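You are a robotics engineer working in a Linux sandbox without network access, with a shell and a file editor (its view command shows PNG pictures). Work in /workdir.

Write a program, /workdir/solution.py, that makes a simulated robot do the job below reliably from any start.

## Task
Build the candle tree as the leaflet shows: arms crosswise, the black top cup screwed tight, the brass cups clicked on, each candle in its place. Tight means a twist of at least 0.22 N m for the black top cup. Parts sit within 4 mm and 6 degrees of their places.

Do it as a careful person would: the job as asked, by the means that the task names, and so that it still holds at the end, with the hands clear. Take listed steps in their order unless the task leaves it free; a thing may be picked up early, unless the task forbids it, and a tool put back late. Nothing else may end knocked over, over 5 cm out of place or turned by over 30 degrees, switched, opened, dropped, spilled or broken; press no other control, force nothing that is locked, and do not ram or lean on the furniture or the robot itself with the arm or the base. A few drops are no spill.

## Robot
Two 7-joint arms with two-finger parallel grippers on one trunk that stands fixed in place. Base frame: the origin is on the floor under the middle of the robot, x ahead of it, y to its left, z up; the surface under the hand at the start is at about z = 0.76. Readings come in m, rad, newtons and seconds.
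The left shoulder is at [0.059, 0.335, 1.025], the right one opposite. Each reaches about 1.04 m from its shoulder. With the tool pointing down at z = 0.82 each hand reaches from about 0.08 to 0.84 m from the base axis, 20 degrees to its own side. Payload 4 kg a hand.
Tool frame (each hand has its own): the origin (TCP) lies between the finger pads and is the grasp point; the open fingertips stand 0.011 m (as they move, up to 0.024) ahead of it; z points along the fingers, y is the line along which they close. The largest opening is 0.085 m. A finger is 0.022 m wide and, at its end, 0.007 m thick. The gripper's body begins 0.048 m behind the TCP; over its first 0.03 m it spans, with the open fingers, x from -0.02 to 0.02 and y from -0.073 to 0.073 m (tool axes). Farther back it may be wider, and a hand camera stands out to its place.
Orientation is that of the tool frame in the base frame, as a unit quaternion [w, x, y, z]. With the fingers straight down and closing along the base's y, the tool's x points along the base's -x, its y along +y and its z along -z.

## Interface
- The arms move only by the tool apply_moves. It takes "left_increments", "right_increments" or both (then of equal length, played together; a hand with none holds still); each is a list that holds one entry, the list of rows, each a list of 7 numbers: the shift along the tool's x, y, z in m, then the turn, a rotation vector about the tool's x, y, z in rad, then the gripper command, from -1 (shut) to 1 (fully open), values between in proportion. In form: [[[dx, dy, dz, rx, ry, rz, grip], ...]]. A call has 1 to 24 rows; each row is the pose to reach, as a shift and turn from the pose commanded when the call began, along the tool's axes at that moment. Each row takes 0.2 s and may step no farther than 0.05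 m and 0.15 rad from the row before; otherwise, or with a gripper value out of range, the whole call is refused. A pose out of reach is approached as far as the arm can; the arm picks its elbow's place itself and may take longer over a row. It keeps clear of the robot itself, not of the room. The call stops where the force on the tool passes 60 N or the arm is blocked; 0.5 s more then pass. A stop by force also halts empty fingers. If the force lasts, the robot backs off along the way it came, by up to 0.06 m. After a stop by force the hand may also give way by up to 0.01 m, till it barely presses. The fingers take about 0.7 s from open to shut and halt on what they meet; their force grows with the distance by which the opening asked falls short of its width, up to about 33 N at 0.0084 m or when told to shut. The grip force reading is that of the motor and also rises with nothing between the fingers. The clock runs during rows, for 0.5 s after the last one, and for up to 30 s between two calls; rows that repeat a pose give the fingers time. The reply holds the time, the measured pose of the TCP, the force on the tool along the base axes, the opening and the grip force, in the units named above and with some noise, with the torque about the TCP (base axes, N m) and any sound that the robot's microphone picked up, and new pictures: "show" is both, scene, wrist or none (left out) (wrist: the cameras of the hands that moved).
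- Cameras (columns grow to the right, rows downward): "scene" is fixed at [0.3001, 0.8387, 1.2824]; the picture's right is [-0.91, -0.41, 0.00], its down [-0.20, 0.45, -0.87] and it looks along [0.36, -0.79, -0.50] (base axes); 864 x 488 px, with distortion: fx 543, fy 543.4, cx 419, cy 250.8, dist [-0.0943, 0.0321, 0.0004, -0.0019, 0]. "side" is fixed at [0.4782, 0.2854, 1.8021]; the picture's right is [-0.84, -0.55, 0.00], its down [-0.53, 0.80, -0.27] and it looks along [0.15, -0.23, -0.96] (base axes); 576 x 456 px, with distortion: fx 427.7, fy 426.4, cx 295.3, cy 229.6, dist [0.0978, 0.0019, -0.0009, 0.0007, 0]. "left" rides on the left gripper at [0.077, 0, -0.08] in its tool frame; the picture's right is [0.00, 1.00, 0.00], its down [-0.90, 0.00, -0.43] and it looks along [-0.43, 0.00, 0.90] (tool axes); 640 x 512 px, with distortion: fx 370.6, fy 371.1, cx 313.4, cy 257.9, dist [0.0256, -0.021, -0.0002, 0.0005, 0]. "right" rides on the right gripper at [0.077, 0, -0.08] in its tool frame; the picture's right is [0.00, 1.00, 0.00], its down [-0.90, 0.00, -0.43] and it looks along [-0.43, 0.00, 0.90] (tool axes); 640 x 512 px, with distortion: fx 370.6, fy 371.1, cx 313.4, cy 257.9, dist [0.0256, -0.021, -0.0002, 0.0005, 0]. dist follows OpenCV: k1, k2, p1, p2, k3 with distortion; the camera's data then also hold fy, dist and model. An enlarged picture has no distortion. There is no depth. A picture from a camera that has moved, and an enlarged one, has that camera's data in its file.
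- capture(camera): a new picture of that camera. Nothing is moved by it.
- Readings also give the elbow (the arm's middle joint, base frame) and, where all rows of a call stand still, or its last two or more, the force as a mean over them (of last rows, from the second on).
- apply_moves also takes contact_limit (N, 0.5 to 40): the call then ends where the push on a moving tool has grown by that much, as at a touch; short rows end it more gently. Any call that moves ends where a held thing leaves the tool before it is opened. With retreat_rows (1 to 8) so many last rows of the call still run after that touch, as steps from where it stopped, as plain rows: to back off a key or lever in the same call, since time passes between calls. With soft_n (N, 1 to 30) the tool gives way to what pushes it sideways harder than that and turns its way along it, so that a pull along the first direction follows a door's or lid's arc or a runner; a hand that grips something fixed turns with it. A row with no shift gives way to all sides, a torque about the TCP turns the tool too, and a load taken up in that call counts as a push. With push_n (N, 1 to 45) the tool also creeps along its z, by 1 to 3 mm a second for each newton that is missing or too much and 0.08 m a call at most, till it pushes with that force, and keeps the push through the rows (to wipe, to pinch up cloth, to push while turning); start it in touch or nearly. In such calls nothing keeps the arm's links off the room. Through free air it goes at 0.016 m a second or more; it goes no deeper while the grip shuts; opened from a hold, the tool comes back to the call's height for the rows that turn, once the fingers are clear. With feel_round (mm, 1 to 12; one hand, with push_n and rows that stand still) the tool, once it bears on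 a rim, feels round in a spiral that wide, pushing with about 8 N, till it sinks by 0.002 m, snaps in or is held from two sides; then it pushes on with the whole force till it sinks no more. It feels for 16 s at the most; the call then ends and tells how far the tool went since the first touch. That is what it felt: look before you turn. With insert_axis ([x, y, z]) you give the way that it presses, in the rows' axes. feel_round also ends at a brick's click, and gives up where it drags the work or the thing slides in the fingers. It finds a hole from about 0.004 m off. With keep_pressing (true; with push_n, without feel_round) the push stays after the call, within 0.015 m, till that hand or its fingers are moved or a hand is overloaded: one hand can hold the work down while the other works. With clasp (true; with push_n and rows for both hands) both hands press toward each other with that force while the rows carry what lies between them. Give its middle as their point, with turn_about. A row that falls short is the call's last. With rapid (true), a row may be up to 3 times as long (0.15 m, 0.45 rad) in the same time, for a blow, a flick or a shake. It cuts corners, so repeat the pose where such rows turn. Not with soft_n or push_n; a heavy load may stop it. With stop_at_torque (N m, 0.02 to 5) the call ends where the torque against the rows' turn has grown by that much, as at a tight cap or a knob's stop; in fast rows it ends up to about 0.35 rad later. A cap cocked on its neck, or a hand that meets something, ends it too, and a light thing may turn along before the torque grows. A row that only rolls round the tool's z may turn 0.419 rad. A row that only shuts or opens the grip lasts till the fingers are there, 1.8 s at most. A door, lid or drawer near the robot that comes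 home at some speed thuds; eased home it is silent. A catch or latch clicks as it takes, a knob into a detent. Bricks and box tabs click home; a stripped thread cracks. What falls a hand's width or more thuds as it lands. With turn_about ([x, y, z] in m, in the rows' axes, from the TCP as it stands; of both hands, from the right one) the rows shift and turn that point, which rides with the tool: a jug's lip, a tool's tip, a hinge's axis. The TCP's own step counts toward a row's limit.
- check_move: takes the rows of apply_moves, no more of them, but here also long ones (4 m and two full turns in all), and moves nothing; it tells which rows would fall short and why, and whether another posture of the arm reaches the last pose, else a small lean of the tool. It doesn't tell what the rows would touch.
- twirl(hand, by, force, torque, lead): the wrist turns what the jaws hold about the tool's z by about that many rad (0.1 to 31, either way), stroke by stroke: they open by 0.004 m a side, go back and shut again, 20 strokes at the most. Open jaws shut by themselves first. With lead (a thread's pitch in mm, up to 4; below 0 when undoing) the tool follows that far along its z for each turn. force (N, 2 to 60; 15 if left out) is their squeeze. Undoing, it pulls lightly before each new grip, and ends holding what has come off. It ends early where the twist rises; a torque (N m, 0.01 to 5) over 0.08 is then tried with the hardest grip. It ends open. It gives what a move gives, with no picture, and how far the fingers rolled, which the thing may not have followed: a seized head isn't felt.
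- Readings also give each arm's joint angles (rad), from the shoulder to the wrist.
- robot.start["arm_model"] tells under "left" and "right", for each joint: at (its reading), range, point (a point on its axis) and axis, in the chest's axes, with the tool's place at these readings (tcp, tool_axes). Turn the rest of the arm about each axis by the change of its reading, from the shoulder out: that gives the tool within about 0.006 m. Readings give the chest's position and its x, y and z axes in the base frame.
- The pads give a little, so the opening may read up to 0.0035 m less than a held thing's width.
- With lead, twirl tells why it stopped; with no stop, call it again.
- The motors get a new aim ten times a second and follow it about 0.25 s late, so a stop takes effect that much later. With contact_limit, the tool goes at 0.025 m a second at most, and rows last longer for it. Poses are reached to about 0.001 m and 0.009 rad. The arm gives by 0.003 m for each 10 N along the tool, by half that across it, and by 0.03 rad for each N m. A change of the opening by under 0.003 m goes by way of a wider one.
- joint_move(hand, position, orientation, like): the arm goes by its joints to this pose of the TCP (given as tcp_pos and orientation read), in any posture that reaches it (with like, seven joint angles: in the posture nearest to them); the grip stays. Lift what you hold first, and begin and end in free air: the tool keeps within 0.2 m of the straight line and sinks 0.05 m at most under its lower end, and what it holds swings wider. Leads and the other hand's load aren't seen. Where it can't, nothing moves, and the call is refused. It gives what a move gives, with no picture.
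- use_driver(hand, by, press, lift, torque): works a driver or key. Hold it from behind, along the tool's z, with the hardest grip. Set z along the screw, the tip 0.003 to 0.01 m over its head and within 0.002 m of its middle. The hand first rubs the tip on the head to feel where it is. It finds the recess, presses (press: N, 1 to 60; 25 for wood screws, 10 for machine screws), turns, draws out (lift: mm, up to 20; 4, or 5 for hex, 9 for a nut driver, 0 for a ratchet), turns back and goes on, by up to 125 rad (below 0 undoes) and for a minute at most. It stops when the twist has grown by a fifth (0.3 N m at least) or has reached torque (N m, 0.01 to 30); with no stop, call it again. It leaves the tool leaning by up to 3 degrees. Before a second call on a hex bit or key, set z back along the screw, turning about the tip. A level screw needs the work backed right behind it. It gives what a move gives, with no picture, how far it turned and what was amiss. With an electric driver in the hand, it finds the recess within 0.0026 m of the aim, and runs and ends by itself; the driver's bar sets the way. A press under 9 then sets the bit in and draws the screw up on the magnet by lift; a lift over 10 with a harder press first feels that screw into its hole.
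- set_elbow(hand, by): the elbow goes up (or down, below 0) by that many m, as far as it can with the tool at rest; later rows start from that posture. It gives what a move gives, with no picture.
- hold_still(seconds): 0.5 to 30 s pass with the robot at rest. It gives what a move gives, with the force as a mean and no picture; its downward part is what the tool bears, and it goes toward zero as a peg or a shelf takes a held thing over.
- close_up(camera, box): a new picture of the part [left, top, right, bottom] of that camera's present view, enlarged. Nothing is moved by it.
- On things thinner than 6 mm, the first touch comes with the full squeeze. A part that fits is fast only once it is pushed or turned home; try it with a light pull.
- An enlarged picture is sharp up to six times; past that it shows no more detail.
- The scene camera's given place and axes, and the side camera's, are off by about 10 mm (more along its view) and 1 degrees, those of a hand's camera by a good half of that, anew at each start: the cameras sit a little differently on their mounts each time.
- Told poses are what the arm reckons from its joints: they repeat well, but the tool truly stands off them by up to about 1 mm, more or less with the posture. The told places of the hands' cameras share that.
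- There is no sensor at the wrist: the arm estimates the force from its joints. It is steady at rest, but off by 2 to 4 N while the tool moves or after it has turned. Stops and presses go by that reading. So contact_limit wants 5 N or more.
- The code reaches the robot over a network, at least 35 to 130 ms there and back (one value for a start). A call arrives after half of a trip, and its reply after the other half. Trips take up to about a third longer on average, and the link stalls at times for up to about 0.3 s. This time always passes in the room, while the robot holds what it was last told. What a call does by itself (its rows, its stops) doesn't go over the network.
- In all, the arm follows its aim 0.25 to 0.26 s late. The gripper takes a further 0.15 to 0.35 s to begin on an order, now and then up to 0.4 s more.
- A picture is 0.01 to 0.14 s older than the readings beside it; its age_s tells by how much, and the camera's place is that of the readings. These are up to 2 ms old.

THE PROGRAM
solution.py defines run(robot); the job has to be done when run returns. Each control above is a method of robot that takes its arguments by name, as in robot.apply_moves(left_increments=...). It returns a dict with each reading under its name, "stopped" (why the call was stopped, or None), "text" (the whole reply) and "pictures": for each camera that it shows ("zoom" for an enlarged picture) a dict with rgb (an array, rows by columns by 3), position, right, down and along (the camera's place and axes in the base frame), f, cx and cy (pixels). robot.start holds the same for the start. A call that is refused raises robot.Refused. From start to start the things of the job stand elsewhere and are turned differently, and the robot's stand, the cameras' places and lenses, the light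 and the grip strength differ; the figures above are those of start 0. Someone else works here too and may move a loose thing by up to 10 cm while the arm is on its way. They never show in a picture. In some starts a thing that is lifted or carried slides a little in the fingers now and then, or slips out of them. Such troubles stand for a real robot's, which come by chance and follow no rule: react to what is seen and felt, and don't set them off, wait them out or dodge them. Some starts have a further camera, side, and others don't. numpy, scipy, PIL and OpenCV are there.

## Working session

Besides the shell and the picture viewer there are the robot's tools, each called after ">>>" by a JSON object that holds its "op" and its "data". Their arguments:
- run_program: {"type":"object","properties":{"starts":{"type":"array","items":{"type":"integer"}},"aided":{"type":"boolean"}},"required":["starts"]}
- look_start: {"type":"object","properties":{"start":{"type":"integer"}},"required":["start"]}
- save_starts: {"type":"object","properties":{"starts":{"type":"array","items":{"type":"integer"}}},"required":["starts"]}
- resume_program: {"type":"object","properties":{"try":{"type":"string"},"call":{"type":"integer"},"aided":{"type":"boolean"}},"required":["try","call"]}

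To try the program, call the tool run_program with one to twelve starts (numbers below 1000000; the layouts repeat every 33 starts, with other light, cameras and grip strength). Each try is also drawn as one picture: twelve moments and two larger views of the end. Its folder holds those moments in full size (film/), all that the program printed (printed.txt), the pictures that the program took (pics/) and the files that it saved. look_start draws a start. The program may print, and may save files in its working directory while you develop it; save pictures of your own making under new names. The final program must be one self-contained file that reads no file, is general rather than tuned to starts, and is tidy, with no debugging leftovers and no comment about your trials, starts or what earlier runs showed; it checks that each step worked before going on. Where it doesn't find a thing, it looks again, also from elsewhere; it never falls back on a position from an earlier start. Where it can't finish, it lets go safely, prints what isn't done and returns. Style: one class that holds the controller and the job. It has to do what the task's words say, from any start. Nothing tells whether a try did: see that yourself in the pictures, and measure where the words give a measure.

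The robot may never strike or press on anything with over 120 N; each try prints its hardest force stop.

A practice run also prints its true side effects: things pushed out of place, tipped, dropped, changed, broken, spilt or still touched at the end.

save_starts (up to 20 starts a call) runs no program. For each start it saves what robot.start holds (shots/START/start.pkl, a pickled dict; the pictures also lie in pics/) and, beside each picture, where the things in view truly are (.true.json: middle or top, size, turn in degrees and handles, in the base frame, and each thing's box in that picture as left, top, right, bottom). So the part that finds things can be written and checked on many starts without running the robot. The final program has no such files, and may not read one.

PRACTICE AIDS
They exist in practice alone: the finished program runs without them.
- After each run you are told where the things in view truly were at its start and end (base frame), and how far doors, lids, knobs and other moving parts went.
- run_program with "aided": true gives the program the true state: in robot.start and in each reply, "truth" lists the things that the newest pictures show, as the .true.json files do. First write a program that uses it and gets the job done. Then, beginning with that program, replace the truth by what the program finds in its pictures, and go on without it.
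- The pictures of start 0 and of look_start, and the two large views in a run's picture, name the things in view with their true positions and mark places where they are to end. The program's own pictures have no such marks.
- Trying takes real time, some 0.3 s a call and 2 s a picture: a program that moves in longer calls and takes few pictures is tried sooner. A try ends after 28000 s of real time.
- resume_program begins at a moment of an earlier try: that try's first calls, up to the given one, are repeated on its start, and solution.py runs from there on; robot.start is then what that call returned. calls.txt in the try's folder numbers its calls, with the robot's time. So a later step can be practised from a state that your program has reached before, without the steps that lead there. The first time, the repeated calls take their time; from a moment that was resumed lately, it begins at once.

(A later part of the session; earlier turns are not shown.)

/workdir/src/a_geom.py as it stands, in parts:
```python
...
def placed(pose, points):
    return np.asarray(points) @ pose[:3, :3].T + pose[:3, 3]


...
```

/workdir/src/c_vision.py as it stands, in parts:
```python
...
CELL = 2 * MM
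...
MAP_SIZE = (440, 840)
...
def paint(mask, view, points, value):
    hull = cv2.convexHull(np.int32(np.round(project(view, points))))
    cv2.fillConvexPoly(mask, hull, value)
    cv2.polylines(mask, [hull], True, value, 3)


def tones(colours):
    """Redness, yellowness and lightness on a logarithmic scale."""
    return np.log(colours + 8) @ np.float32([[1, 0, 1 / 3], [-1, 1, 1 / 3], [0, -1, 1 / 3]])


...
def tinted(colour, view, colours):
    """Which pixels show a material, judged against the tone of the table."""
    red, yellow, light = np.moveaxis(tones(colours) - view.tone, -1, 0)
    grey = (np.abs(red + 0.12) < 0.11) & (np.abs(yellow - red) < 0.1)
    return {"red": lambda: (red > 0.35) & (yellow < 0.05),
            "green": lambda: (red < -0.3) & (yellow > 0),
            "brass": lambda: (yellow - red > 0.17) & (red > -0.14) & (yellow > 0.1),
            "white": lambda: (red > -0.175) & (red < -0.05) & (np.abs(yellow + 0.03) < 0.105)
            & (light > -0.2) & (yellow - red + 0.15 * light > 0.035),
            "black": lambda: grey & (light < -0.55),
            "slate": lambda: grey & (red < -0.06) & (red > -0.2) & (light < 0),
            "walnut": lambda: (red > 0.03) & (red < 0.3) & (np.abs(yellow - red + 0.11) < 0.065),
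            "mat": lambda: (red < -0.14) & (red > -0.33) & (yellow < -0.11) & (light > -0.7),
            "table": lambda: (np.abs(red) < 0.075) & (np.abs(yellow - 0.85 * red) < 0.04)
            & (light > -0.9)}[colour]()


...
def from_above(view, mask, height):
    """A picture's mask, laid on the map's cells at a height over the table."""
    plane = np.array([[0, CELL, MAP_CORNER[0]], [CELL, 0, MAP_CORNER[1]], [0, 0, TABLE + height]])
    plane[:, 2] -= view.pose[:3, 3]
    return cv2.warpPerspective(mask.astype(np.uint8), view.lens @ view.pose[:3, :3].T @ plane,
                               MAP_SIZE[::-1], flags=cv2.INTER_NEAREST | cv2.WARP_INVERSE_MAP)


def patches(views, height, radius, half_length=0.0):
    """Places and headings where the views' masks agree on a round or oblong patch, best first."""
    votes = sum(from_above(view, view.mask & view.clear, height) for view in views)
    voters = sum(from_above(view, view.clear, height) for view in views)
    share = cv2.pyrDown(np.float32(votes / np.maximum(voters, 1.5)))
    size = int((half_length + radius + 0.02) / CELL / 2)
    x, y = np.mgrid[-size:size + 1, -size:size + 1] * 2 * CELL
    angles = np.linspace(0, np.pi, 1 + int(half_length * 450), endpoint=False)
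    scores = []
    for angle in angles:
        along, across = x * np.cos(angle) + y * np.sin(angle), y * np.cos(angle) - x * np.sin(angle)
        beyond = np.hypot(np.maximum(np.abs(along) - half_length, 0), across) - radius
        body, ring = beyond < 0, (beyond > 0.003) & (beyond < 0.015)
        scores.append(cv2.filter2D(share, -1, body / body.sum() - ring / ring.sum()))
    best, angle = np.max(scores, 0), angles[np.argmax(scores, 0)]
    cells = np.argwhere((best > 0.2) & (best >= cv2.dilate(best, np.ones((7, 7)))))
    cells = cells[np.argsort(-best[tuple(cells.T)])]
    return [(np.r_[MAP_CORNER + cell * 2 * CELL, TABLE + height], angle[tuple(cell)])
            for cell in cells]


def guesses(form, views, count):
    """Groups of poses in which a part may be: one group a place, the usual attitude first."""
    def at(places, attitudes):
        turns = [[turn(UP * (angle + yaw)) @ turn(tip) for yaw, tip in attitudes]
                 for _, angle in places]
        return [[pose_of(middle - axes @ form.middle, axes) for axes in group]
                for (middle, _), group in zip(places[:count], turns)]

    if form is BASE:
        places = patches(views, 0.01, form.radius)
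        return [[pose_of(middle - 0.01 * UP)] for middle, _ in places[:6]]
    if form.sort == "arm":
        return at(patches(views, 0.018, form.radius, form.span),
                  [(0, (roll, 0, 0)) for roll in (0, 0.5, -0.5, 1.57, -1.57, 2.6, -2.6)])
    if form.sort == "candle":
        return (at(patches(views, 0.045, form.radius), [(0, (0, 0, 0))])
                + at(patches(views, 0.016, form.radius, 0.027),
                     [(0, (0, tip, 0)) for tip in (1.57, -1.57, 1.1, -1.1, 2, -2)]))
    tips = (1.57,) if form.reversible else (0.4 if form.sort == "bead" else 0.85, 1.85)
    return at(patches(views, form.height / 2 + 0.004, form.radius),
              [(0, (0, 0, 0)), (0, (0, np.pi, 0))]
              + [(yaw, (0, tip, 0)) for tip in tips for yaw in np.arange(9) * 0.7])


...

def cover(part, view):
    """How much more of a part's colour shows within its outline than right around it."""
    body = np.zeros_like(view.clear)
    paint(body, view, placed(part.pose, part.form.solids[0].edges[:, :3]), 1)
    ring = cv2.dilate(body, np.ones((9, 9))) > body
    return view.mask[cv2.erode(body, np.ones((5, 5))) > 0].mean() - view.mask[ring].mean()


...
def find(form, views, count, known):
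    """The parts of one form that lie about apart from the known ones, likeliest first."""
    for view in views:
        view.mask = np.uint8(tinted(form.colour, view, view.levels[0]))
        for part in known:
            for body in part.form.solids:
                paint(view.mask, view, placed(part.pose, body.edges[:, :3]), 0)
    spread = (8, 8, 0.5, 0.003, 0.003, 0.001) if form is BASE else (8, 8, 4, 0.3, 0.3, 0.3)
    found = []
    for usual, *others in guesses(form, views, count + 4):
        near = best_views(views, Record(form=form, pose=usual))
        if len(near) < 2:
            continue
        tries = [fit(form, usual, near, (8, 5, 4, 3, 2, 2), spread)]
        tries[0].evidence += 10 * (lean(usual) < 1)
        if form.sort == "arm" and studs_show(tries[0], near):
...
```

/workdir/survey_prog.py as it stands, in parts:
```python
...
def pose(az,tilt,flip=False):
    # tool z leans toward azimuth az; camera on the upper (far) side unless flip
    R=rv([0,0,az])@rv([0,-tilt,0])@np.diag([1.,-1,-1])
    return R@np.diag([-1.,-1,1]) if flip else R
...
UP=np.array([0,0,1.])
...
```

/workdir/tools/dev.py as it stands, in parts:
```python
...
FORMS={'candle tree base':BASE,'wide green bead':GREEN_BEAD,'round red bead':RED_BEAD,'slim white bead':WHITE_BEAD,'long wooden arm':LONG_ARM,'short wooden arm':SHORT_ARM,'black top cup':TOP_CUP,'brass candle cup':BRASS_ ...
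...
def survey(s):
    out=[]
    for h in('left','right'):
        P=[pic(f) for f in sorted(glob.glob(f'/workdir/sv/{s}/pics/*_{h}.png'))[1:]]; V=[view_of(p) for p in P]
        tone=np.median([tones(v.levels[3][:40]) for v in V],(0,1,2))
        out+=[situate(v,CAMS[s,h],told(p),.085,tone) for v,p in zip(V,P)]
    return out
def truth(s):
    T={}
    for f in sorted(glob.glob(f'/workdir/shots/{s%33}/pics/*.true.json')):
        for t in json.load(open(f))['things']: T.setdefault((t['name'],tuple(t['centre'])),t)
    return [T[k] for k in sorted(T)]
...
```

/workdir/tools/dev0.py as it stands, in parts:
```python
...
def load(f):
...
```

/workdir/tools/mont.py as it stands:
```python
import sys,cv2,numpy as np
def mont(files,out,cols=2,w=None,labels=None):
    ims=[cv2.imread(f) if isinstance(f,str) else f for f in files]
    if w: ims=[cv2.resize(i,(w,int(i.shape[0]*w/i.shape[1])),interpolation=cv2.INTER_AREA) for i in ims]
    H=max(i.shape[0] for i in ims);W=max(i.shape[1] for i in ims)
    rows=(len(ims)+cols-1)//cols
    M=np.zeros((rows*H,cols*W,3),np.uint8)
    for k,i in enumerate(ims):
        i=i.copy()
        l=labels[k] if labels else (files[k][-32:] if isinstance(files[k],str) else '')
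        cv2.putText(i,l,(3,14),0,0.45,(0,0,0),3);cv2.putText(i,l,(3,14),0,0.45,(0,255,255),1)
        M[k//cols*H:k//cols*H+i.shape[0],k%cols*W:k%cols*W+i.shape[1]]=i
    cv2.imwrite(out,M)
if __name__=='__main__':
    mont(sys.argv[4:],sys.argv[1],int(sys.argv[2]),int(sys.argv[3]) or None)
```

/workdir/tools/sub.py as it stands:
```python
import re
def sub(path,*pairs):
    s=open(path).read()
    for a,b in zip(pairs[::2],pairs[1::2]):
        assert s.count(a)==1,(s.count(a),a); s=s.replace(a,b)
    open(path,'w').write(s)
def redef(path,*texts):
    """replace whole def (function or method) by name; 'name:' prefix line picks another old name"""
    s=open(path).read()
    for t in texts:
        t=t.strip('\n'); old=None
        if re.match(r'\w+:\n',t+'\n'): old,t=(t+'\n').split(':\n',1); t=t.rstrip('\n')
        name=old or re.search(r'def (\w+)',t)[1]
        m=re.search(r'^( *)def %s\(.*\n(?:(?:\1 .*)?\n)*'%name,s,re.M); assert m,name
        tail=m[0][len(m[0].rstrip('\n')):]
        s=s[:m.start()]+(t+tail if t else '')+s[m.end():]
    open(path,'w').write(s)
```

View /workdir/v/a.png

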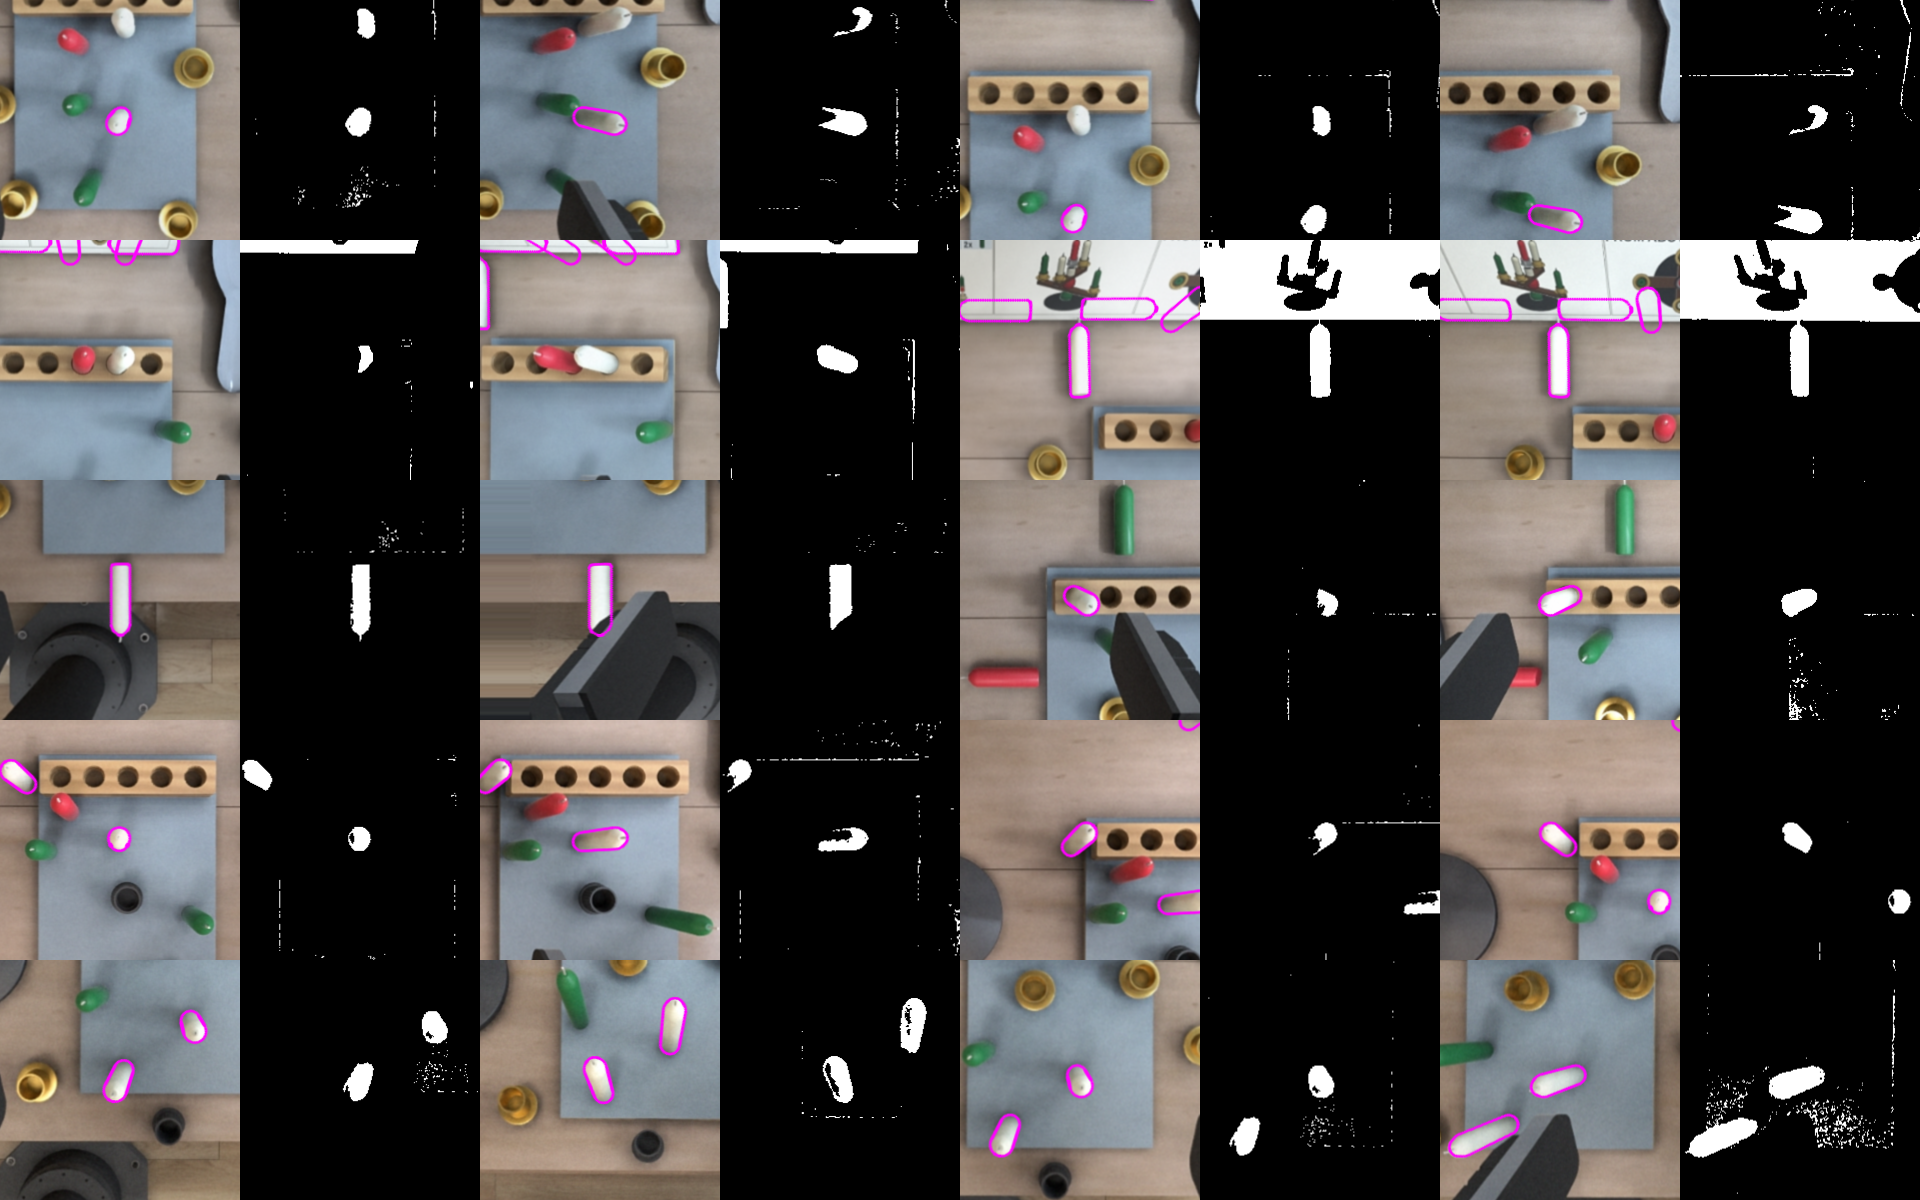

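```bash
cd /workdir && cat > tools/f3.py <<'E'
from dev import *
o=[]
for s in map(int,sys.argv[1:]):
    V=survey(s); L=[];W=[]
    for v in V:
        im=np.clip(v.levels[0]*np.exp(4.9-v.tone[2]),0,255)
        L.append(from_above(v,im,0)); 
        X,Y=np.mgrid[:440,:840]*CELL+MAP_CORNER[:,None,None]
        W.append(from_above(v,v.clear,0)/(.01+np.hypot(X-v.pose[0,3],Y-v.pose[1,3])))
    k=np.argmax(W,0); M=np.take_along_axis(np.array(L),k[None,...,None],0)[0]
    o.append(np.ascontiguousarray(M[::-1,::-1,::-1][30:400,20:800]))
mont(o,'v/a.png',3,640,sys.argv[1:])
E
python tools/f3.py 0 1 2 3 4 5 6 7 8 9 10 11; grep -h "" runs/012_start21/log.txt | cut -c1-230 | tail -25
```

```text
grip e=0.5/0.005 l t 132.4 p [0.6123, -0.047, 1.045] F [1.1, 0.3, 0.7] T [-0.16, 0.22, -0.1] w 0.0422 0.1  
mv e=0.2/0.005 l t 133.9 p [0.6125, -0.0466, 1.1452] F [0.6, -0.1, -0.5] T [-0.15, 0.14, 0.01] w 0.0422 0.0  
mv e=1.8/0.006 l t 138.1 p [0.4516, 0.4497, 0.9993] F [2.1, 0.7, 0.1] T [-0.14, 0.09, -0.08] w 0.0422 0.1  
mv e=1.4/0.006 r t 141.6 p [0.5845, -0.0448, 0.9611] F [-2.8, -2.9, 1.9] T [-0.17, -0.7, 0.09] w 0.0451 0.1  
mv e=1.4/0.006 r t 143.7 p [0.5852, -0.0439, 0.8692] F [-3.2, -3.4, 3.1] T [0.02, -0.66, 0.05] w 0.0451 0.1  
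   truth {'name': 'black top cup', 'centre': [0.584, -0.044, 0.775], 'yaw': -177.0, 'tilt': 0, 'foot_top_z': [0.76, 0.79]}
mv e=1.3/0.005 r t 144.8 p [0.5852, -0.0439, 0.869] F [-2.8, -3.5, 3.1] T [0.01, -0.59, -0.02] w 0.0451 0.1  
mv e=0.9/0.004 r t 146.0 p [0.5848, -0.0444, 0.8138] F [-2.4, -2.8, 0.6] T [-0.17, -0.53, 0.14] w 0.0451 0.1  
mv e=1.0/0.004 r t 147.3 p [0.5849, -0.0442, 0.7988] F [-1.0, -0.4, 1.6] T [0.09, -0.28, -0.12] w 0.0451 0.0  
grip e=1.3/0.006 r t 149.0 p [0.5849, -0.0443, 0.7994] F [-0.9, -1.0, 1.8] T [0.15, -0.2, -0.15] w 0.0278 29.5  
mv e=1.4/0.005 r t 150.6 p [0.5842, -0.0433, 0.9797] F [-0.1, -0.3, 0.1] T [0.0, -0.01, -0.03] w 0.0278 29.8  
mv e=0.4/0.003 r t 152.2 p [0.5563, 0.1102, 0.9605] F [-0.8, -0.4, 0.5] T [0.11, -0.2, -0.12] w 0.0278 30.1  
   truth {'name': 'black top cup', 'centre': [0.556, 0.11, 0.936], 'yaw': -148.0, 'tilt': 0, 'foot_top_z': [0.921, 0.951]}
mv e=0.9/0.004 r t 153.3 p [0.5565, 0.1104, 0.9461] F [0.3, -0.1, 0.2] T [0.04, 0.03, -0.04] w 0.0278 29.9  
mv e=4.8/0.003 r t 155.8 p [0.5569, 0.1102, 0.9382] F [0.5, -0.1, 1.8] T [0.05, -0.15, -0.07] w 0.0278 30.1 stopped in row 7 (right hand): the force on the tool changed by as much as was asked; the commanded pose now lies on the r
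   truth {'name': 'black top cup', 'centre': [0.556, 0.11, 0.914], 'yaw': -148.0, 'tilt': 0, 'foot_top_z': [0.899, 0.929]}
mv e=0.0/0.000 r t 157.2 p [0.5569, 0.1102, 0.9382] F [-0.6, -0.9, 5.7] T [0.0, -0.09, -0.07] w 0.0278 30.1  
   truth {'name': 'black top cup', 'centre': [0.556, 0.11, 0.914], 'yaw': -148.0, 'tilt': 0, 'foot_top_z': [0.899, 0.929]}
twirl r t 198.6 p [0.5567, 0.1102, 0.9375] F [-0.5, 0.6, 1.0] T [-0.05, -0.14, 0.04] w 0.0414 0.0  ['fingers rolled: 6.283', 'strokes: 5']
   truth {'name': 'black top cup', 'centre': [0.556, 0.11, 0.913], 'yaw': -145.0, 'tilt': 0, 'foot_top_z': [0.898, 0.928]}
twirl r t 234.0 p [0.5563, 0.1103, 0.9361] F [-0.9, 1.5, 0.8] T [-0.23, -0.27, 0.05] w 0.0411 0.0  ['fingers rolled: 6.283', 'strokes: 4']
   truth {'name': 'black top cup', 'centre': [0.556, 0.11, 0.911], 'yaw': -140.0, 'tilt': 0, 'foot_top_z': [0.896, 0.926]}
twirl r t 268.7 p [0.5562, 0.1103, 0.9348] F [-0.2, 0.4, 1.0] T [-0.09, -0.18, 0.02] w 0.0411 0.1  ['fingers rolled: 6.283', 'strokes: 4']
   truth {'name': 'black top cup', 'centre': [0.556, 0.11, 0.91], 'yaw': -138.0, 'tilt': 0, 'foot_top_z': [0.895, 0.925]}
271.97122025489807
```

View /workdir/v/a.png

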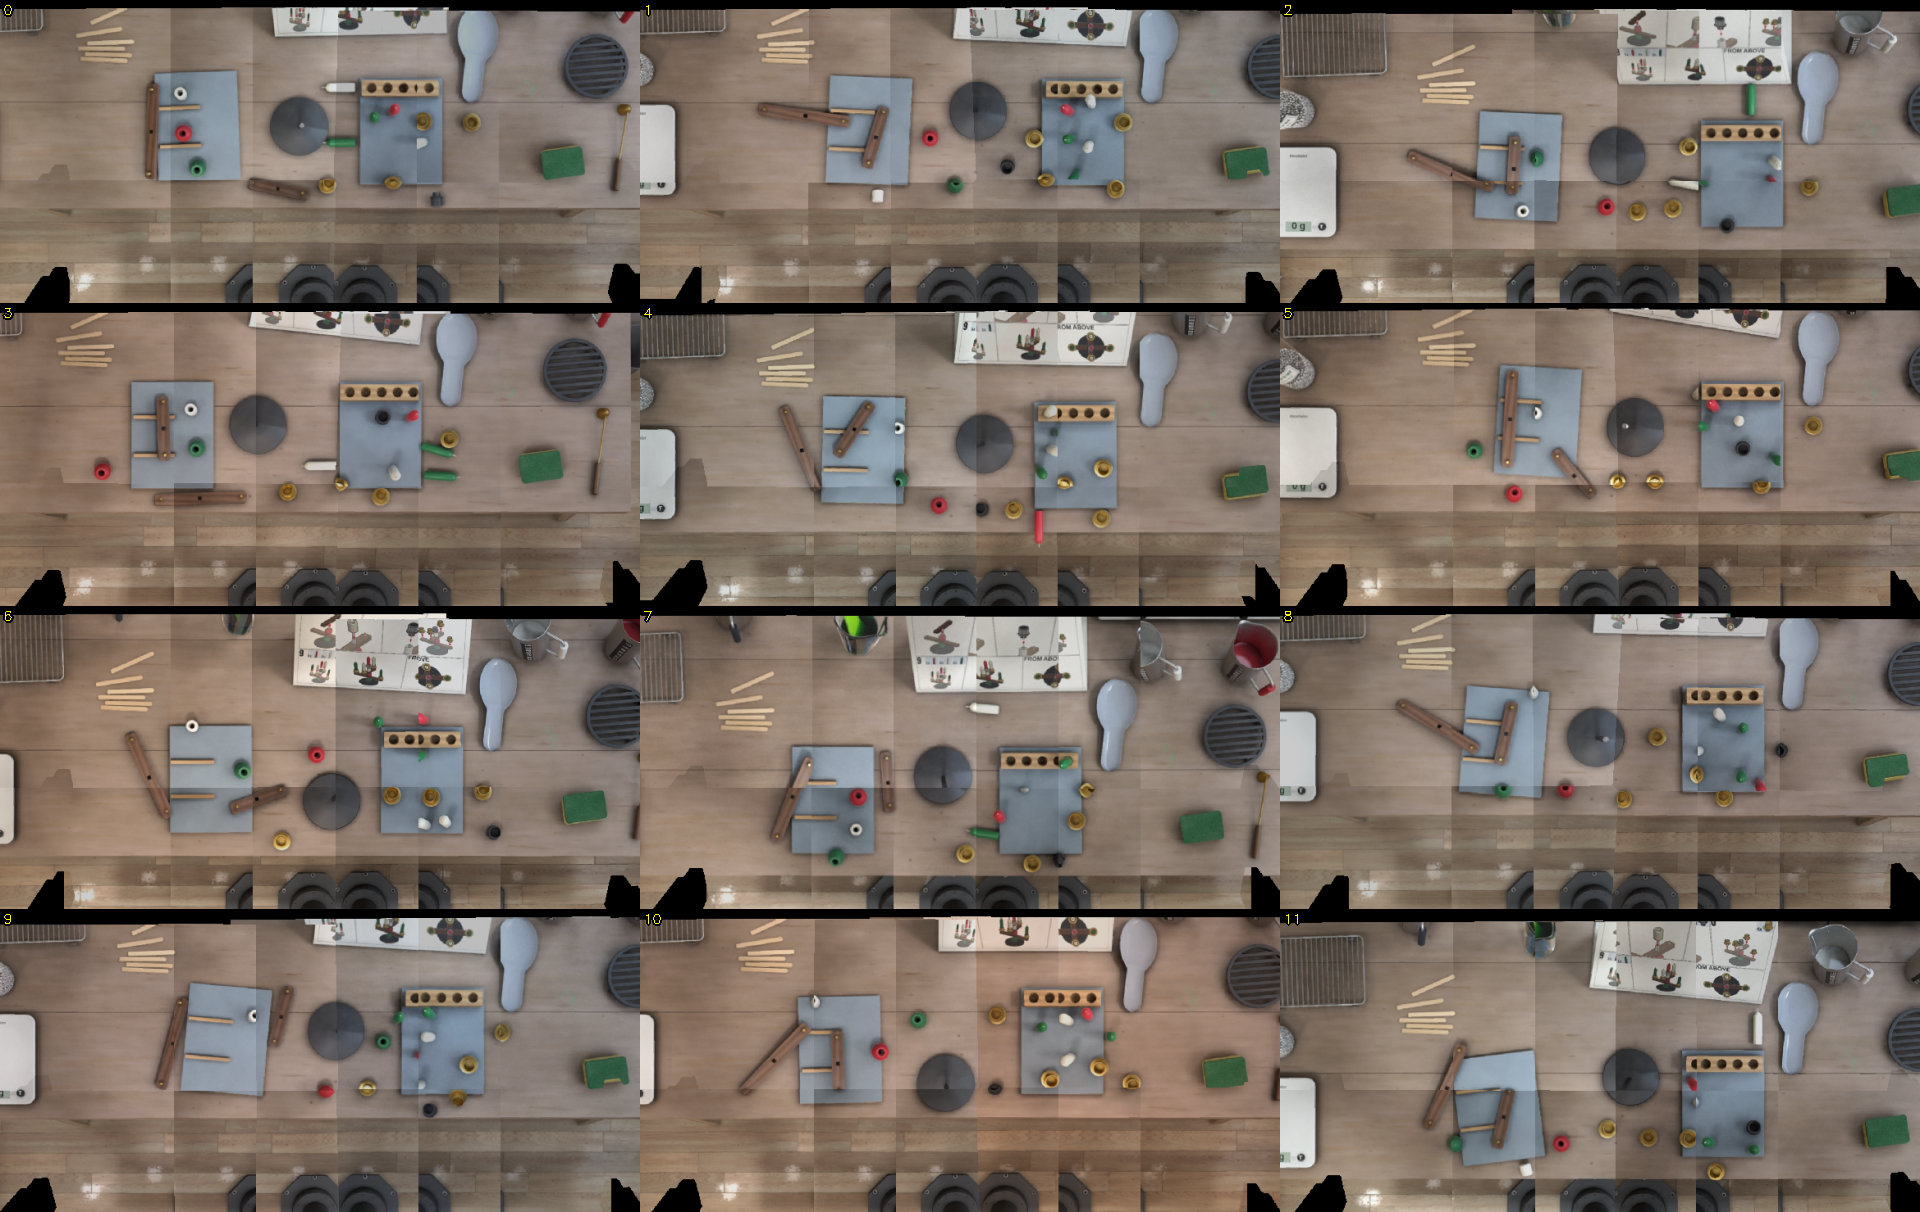

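```bash
cd /workdir && cat > tools/f4.py <<'E'
from dev import *
# tones of the rack top
for s in range(0,33,2):
    V=survey(s); T=truth(s)
    out=[]
    for v in V[6:]:
        t=tones(v.levels[0])-v.tone
        m=(t[...,1]>.13)&(t[...,0]>-.03)&(t[...,0]<.2)&(t[...,2]>-.2)&(v.clear>0)
        n,l,st,c=cv2.connectedComponentsWithStats(np.uint8(m))
        k=[i for i in range(1,n) if 130<st[i,2]<200 and 25<st[i,3]<60]
        if k: out.append(t[cv2.erode(np.uint8(l==k[0]),np.ones((3,3)))>0])
    if out: print(s,np.percentile(np.vstack(out),[5,50,95],axis=0).T.ravel())
E
python tools/f4.py
```

```text
0 [0.023 0.077 0.103 0.147 0.188 0.218 0.016 0.104 0.196]
2 [ 0.059  0.082  0.106  0.146  0.189  0.231 -0.     0.121  0.244]
4 [ 0.049  0.077  0.101  0.148  0.19   0.229 -0.065  0.107  0.216]
6 [ 0.06   0.085  0.109  0.149  0.195  0.237 -0.083  0.096  0.221]
8 [ 0.034  0.074  0.105  0.159  0.194  0.224 -0.02   0.076  0.175]
10 [ 0.026  0.073  0.103  0.153  0.189  0.227 -0.011  0.116  0.216]
12 [0.046 0.074 0.101 0.145 0.185 0.221 0.005 0.126 0.226]
14 [ 0.06   0.089  0.117  0.162  0.198  0.23  -0.132  0.056  0.212]
16 [ 0.042  0.076  0.1    0.144  0.183  0.219 -0.037  0.113  0.267]
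18 [0.054 0.078 0.1   0.15  0.187 0.218 0.022 0.124 0.221]
20 [ 0.05   0.078  0.103  0.148  0.187  0.22  -0.035  0.114  0.206]
22 [0.059 0.083 0.104 0.144 0.192 0.226 0.013 0.107 0.203]
24 [ 0.054  0.082  0.106  0.148  0.19   0.226 -0.011  0.107  0.23 ]
26 [ 0.066  0.091  0.12   0.16   0.198  0.238 -0.113  0.04   0.21 ]
28 [0.051 0.077 0.1   0.142 0.184 0.222 0.036 0.149 0.273]
30 [ 0.055  0.082  0.107  0.144  0.188  0.23  -0.039  0.118  0.238]
32 [ 0.059  0.081  0.104  0.153  0.192  0.236 -0.066  0.106  0.239]
```

```bash
cd /workdir && python - <<'E'
import sys; sys.path.insert(0,'tools')
from sub import *
sub('src/c_vision.py','''            "mat": lambda''','''            "beech": lambda: (red > 0) & (red < 0.2) & (yellow > 0.1) & (yellow - red > 0.03),
            "mat": lambda''',
'''    votes = sum(from_above(view, view.mask & view.clear, height) for view in views)
    voters = sum(from_above(view, view.clear, height) for view in views)
    share = cv2.pyrDown(np.float32(votes / np.maximum(voters, 1.5)))
''','''    votes = sum(from_above(view, view.mask & view.clear, height) for view in views)
    voters = sum(from_above(view, view.clear, height) for view in views)
    share = cv2.pyrDown(np.float32(votes / np.maximum(voters, 1.5)))
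''',
'''        return (at(patches(views, 0.045, form.radius), [(0, (0, 0, 0))])
''','''        tops = patches(views, 0.072, form.radius)
        return (at([(top - 0.027 * UP, angle) for top, angle in tops], [(0, (0, 0, 0))])
''',
'''        view.mask = np.uint8(tinted(form.colour, view, view.levels[0]))
        for part in known:
            for body in part.form.solids:
                paint(view.mask, view, placed(part.pose, body.edges[:, :3]), 0)
''','''        view.mask = np.uint8(tinted(form.colour, view, view.levels[0]) > shadow_of(known, view))
''',
'''def cover(part, view):''','''def shadow_of(parts, view):
    """The pixels of a view that some parts fill."""
    mask = np.zeros_like(view.clear)
    for part in parts:
        for body in part.form.solids:
            paint(mask, view, placed(part.pose, body.edges[:, :3]), 1)
    return mask


def cover(part, view):''',
'''    ring = cv2.dilate(body, np.ones((9, 9))) > body
    return view.mask[cv2.erode(body, np.ones((5, 5))) > 0].mean() - view.mask[ring].mean()
''','''    inside, ring = shrunk(body, 2) & view.clear, (grown(body, 4) - body) & view.clear
    return cv2.mean(view.mask, inside)[0] - cv2.mean(view.mask, ring)[0]
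''',
'''def tones(colours):''','''def disc(radius):
    return np.uint8(np.hypot(*np.mgrid[-radius:radius + 1, -radius:radius + 1]) < radius + 0.45)


def grown(image, radius):
    return cv2.dilate(image + np.uint8(0), disc(radius))


def shrunk(image, radius):
    return cv2.erode(image + np.uint8(0), disc(radius))


def tones(colours):''')
E
cat > src/d_map.py <<'E'
from c_vision import *  #-


# ---------------------------------------------------------------------------------------------
# The map of heights
# ---------------------------------------------------------------------------------------------

def ground_of(views, parts):
    """Heights over the table of all that isn't a part: mats, rails, the rack and other things."""
    masks = []
    for view in views:
        table, mat, beech = (tinted(colour, view, view.levels[0])
                             for colour in ("table", "mat", "beech"))
        hidden = grown(shadow_of(parts, view), 3)
        beech = shrunk(grown(grown(shrunk(beech > hidden, 1), 1), 12), 12)
        other = grown(shrunk(view.clear > (table | mat | hidden | grown(beech, 4)), 4), 4)
        masks.append(np.dstack([view.clear, mat, beech, shrunk(grown(other, 8), 8)])
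                     * (view.clear > hidden)[..., None])

    def shares(height, unseen=0):
        votes = sum(from_above(view, mask, height) for view, mask in zip(views, masks))
        voters = votes[..., :1]
        return np.moveaxis(np.where(voters, votes[..., 1:] / np.maximum(voters, 1), unseen), -1, 0)

    ground = np.zeros(MAP_SIZE, np.float32)
    mat, beech, _ = shares(0.009)
    blue = grown(shrunk(mat + beech > 0.5, 5), 5)
    for contour in cv2.findContours(blue, cv2.RETR_EXTERNAL, cv2.CHAIN_APPROX_SIMPLE)[0]:
        if cv2.contourArea(contour) * CELL ** 2 > 0.025:
            box = cv2.boxPoints(cv2.minAreaRect(contour))
            cv2.fillPoly(ground, [np.int32(np.round(box))], 0.009)
        else:
            cv2.fillPoly(ground, [contour], 0.02)
    ground[(shares(0.017)[1] > 0.6) & (shrunk(ground, 3) > 0)] = 0.017
    ground[grown(shrunk(shares(0.029)[1] > 0.6, 4), 4) > 0] = 0.029
    standing = grown(shrunk(shares(0)[2] > 0.7, 3), 3) > 0
    for height in np.arange(0.02, 0.29, 0.02):
        ground[standing] = np.maximum(ground[standing], height)
        standing &= shares(height, unseen=1)[2] > 0.7
    return ground
E
cat > tools/mkworld.py <<'E'
from dev import *
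from multiprocessing import Pool
R=pickle.load(open('found.pkl','rb')); BY={f.name:f for f in FORMS.values()}
def one(s):
    V=survey(s); P=[Record(form=BY[r[1]],pose=r[7]) for r in R if r[0]==s and r[2] in('ok','BAD')]
    t=time.time(); g=ground_of(V,P); print(s,round(time.time()-t,1),end='; ')
    return g
def show(g): return cv2.applyColorMap(np.uint8(np.sqrt(np.clip(g/.28,0,1))*255),cv2.COLORMAP_TURBO)[::-1,::-1].copy()
if __name__=='__main__':
    S=[int(a) for a in sys.argv[1:]] or range(33)
    G=Pool(2).map(one,S); mont([show(g) for g in G],'v/a.png',3 if len(S)<13 else 5,640 if len(S)<13 else 384,[str(s) for s in S])
E
python tools/tfind.py && cp v/a.png v/b.png && python tools/mkworld.py 0 1 2 3 4 5 6 7 8 9 10 11
```

```text
time 11.29548016461459
base           33 q [0.563 0.666 0.725] err [1.3 2.8] tilt [0.2 0.8] false 61 [0.189 0.158 0.152 0.149]
green bead     33 q [0.498 0.512 0.554] err [1.7 3. ] tilt [0.9 2.2] false 125 [0.23  0.224 0.201 0.195]
red bead       33 q [0.707 0.72  0.769] err [1.6 2.6] tilt [1.1 1.8] false 42 [0.19  0.143 0.128 0.125]
white bead     33 q [0.39  0.586 0.706] err [1.7 2.8] tilt [0.4 4.4] false 131 [0.31  0.309 0.303 0.295]
long arm       29 q [0.341 0.384 0.458] err [1.4 3.6] tilt [1.2 5.6] false 33 [0.341 0.3   0.297 0.294]
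short arm      32 q [0.359 0.417 0.473] err [1.4 3.6] tilt [1.5 7.2] false 1 [0.401]
black top cup  32 q [0.399 0.506 0.606] err [1.2 2.9] tilt [0.5 5.4] false 124 [0.307 0.28  0.264 0.251]
brass cup      132 q [0.458 0.51  0.575] err [1.6 3.7] tilt [1.5 7.8] false 36 [0.177 0.172 0.167 0.157]
green candle   65 q [0.402 0.485 0.646] err [1.4 3.9] tilt [0.3 4.7] false 186 [0.257 0.257 0.238 0.237]
white candle   66 q [0.272 0.504 0.714] err [1.3 2.9] tilt [0.2 1.7] false 285 [0.597 0.558 0.555 0.519]
red candle     33 q [0.462 0.606 0.68 ] err [1.4 3. ] tilt [0.2 0.9] false 31 [0.108 0.107 0.106 0.085]
7 wrong
2 0.8; 3 0.7; 4 0.7; 5 0.7; 8 0.8; 9 0.8; 0 0.8; 1 0.7; 6 0.7; 7 0.7; 10 0.8; 11 0.9; 
```

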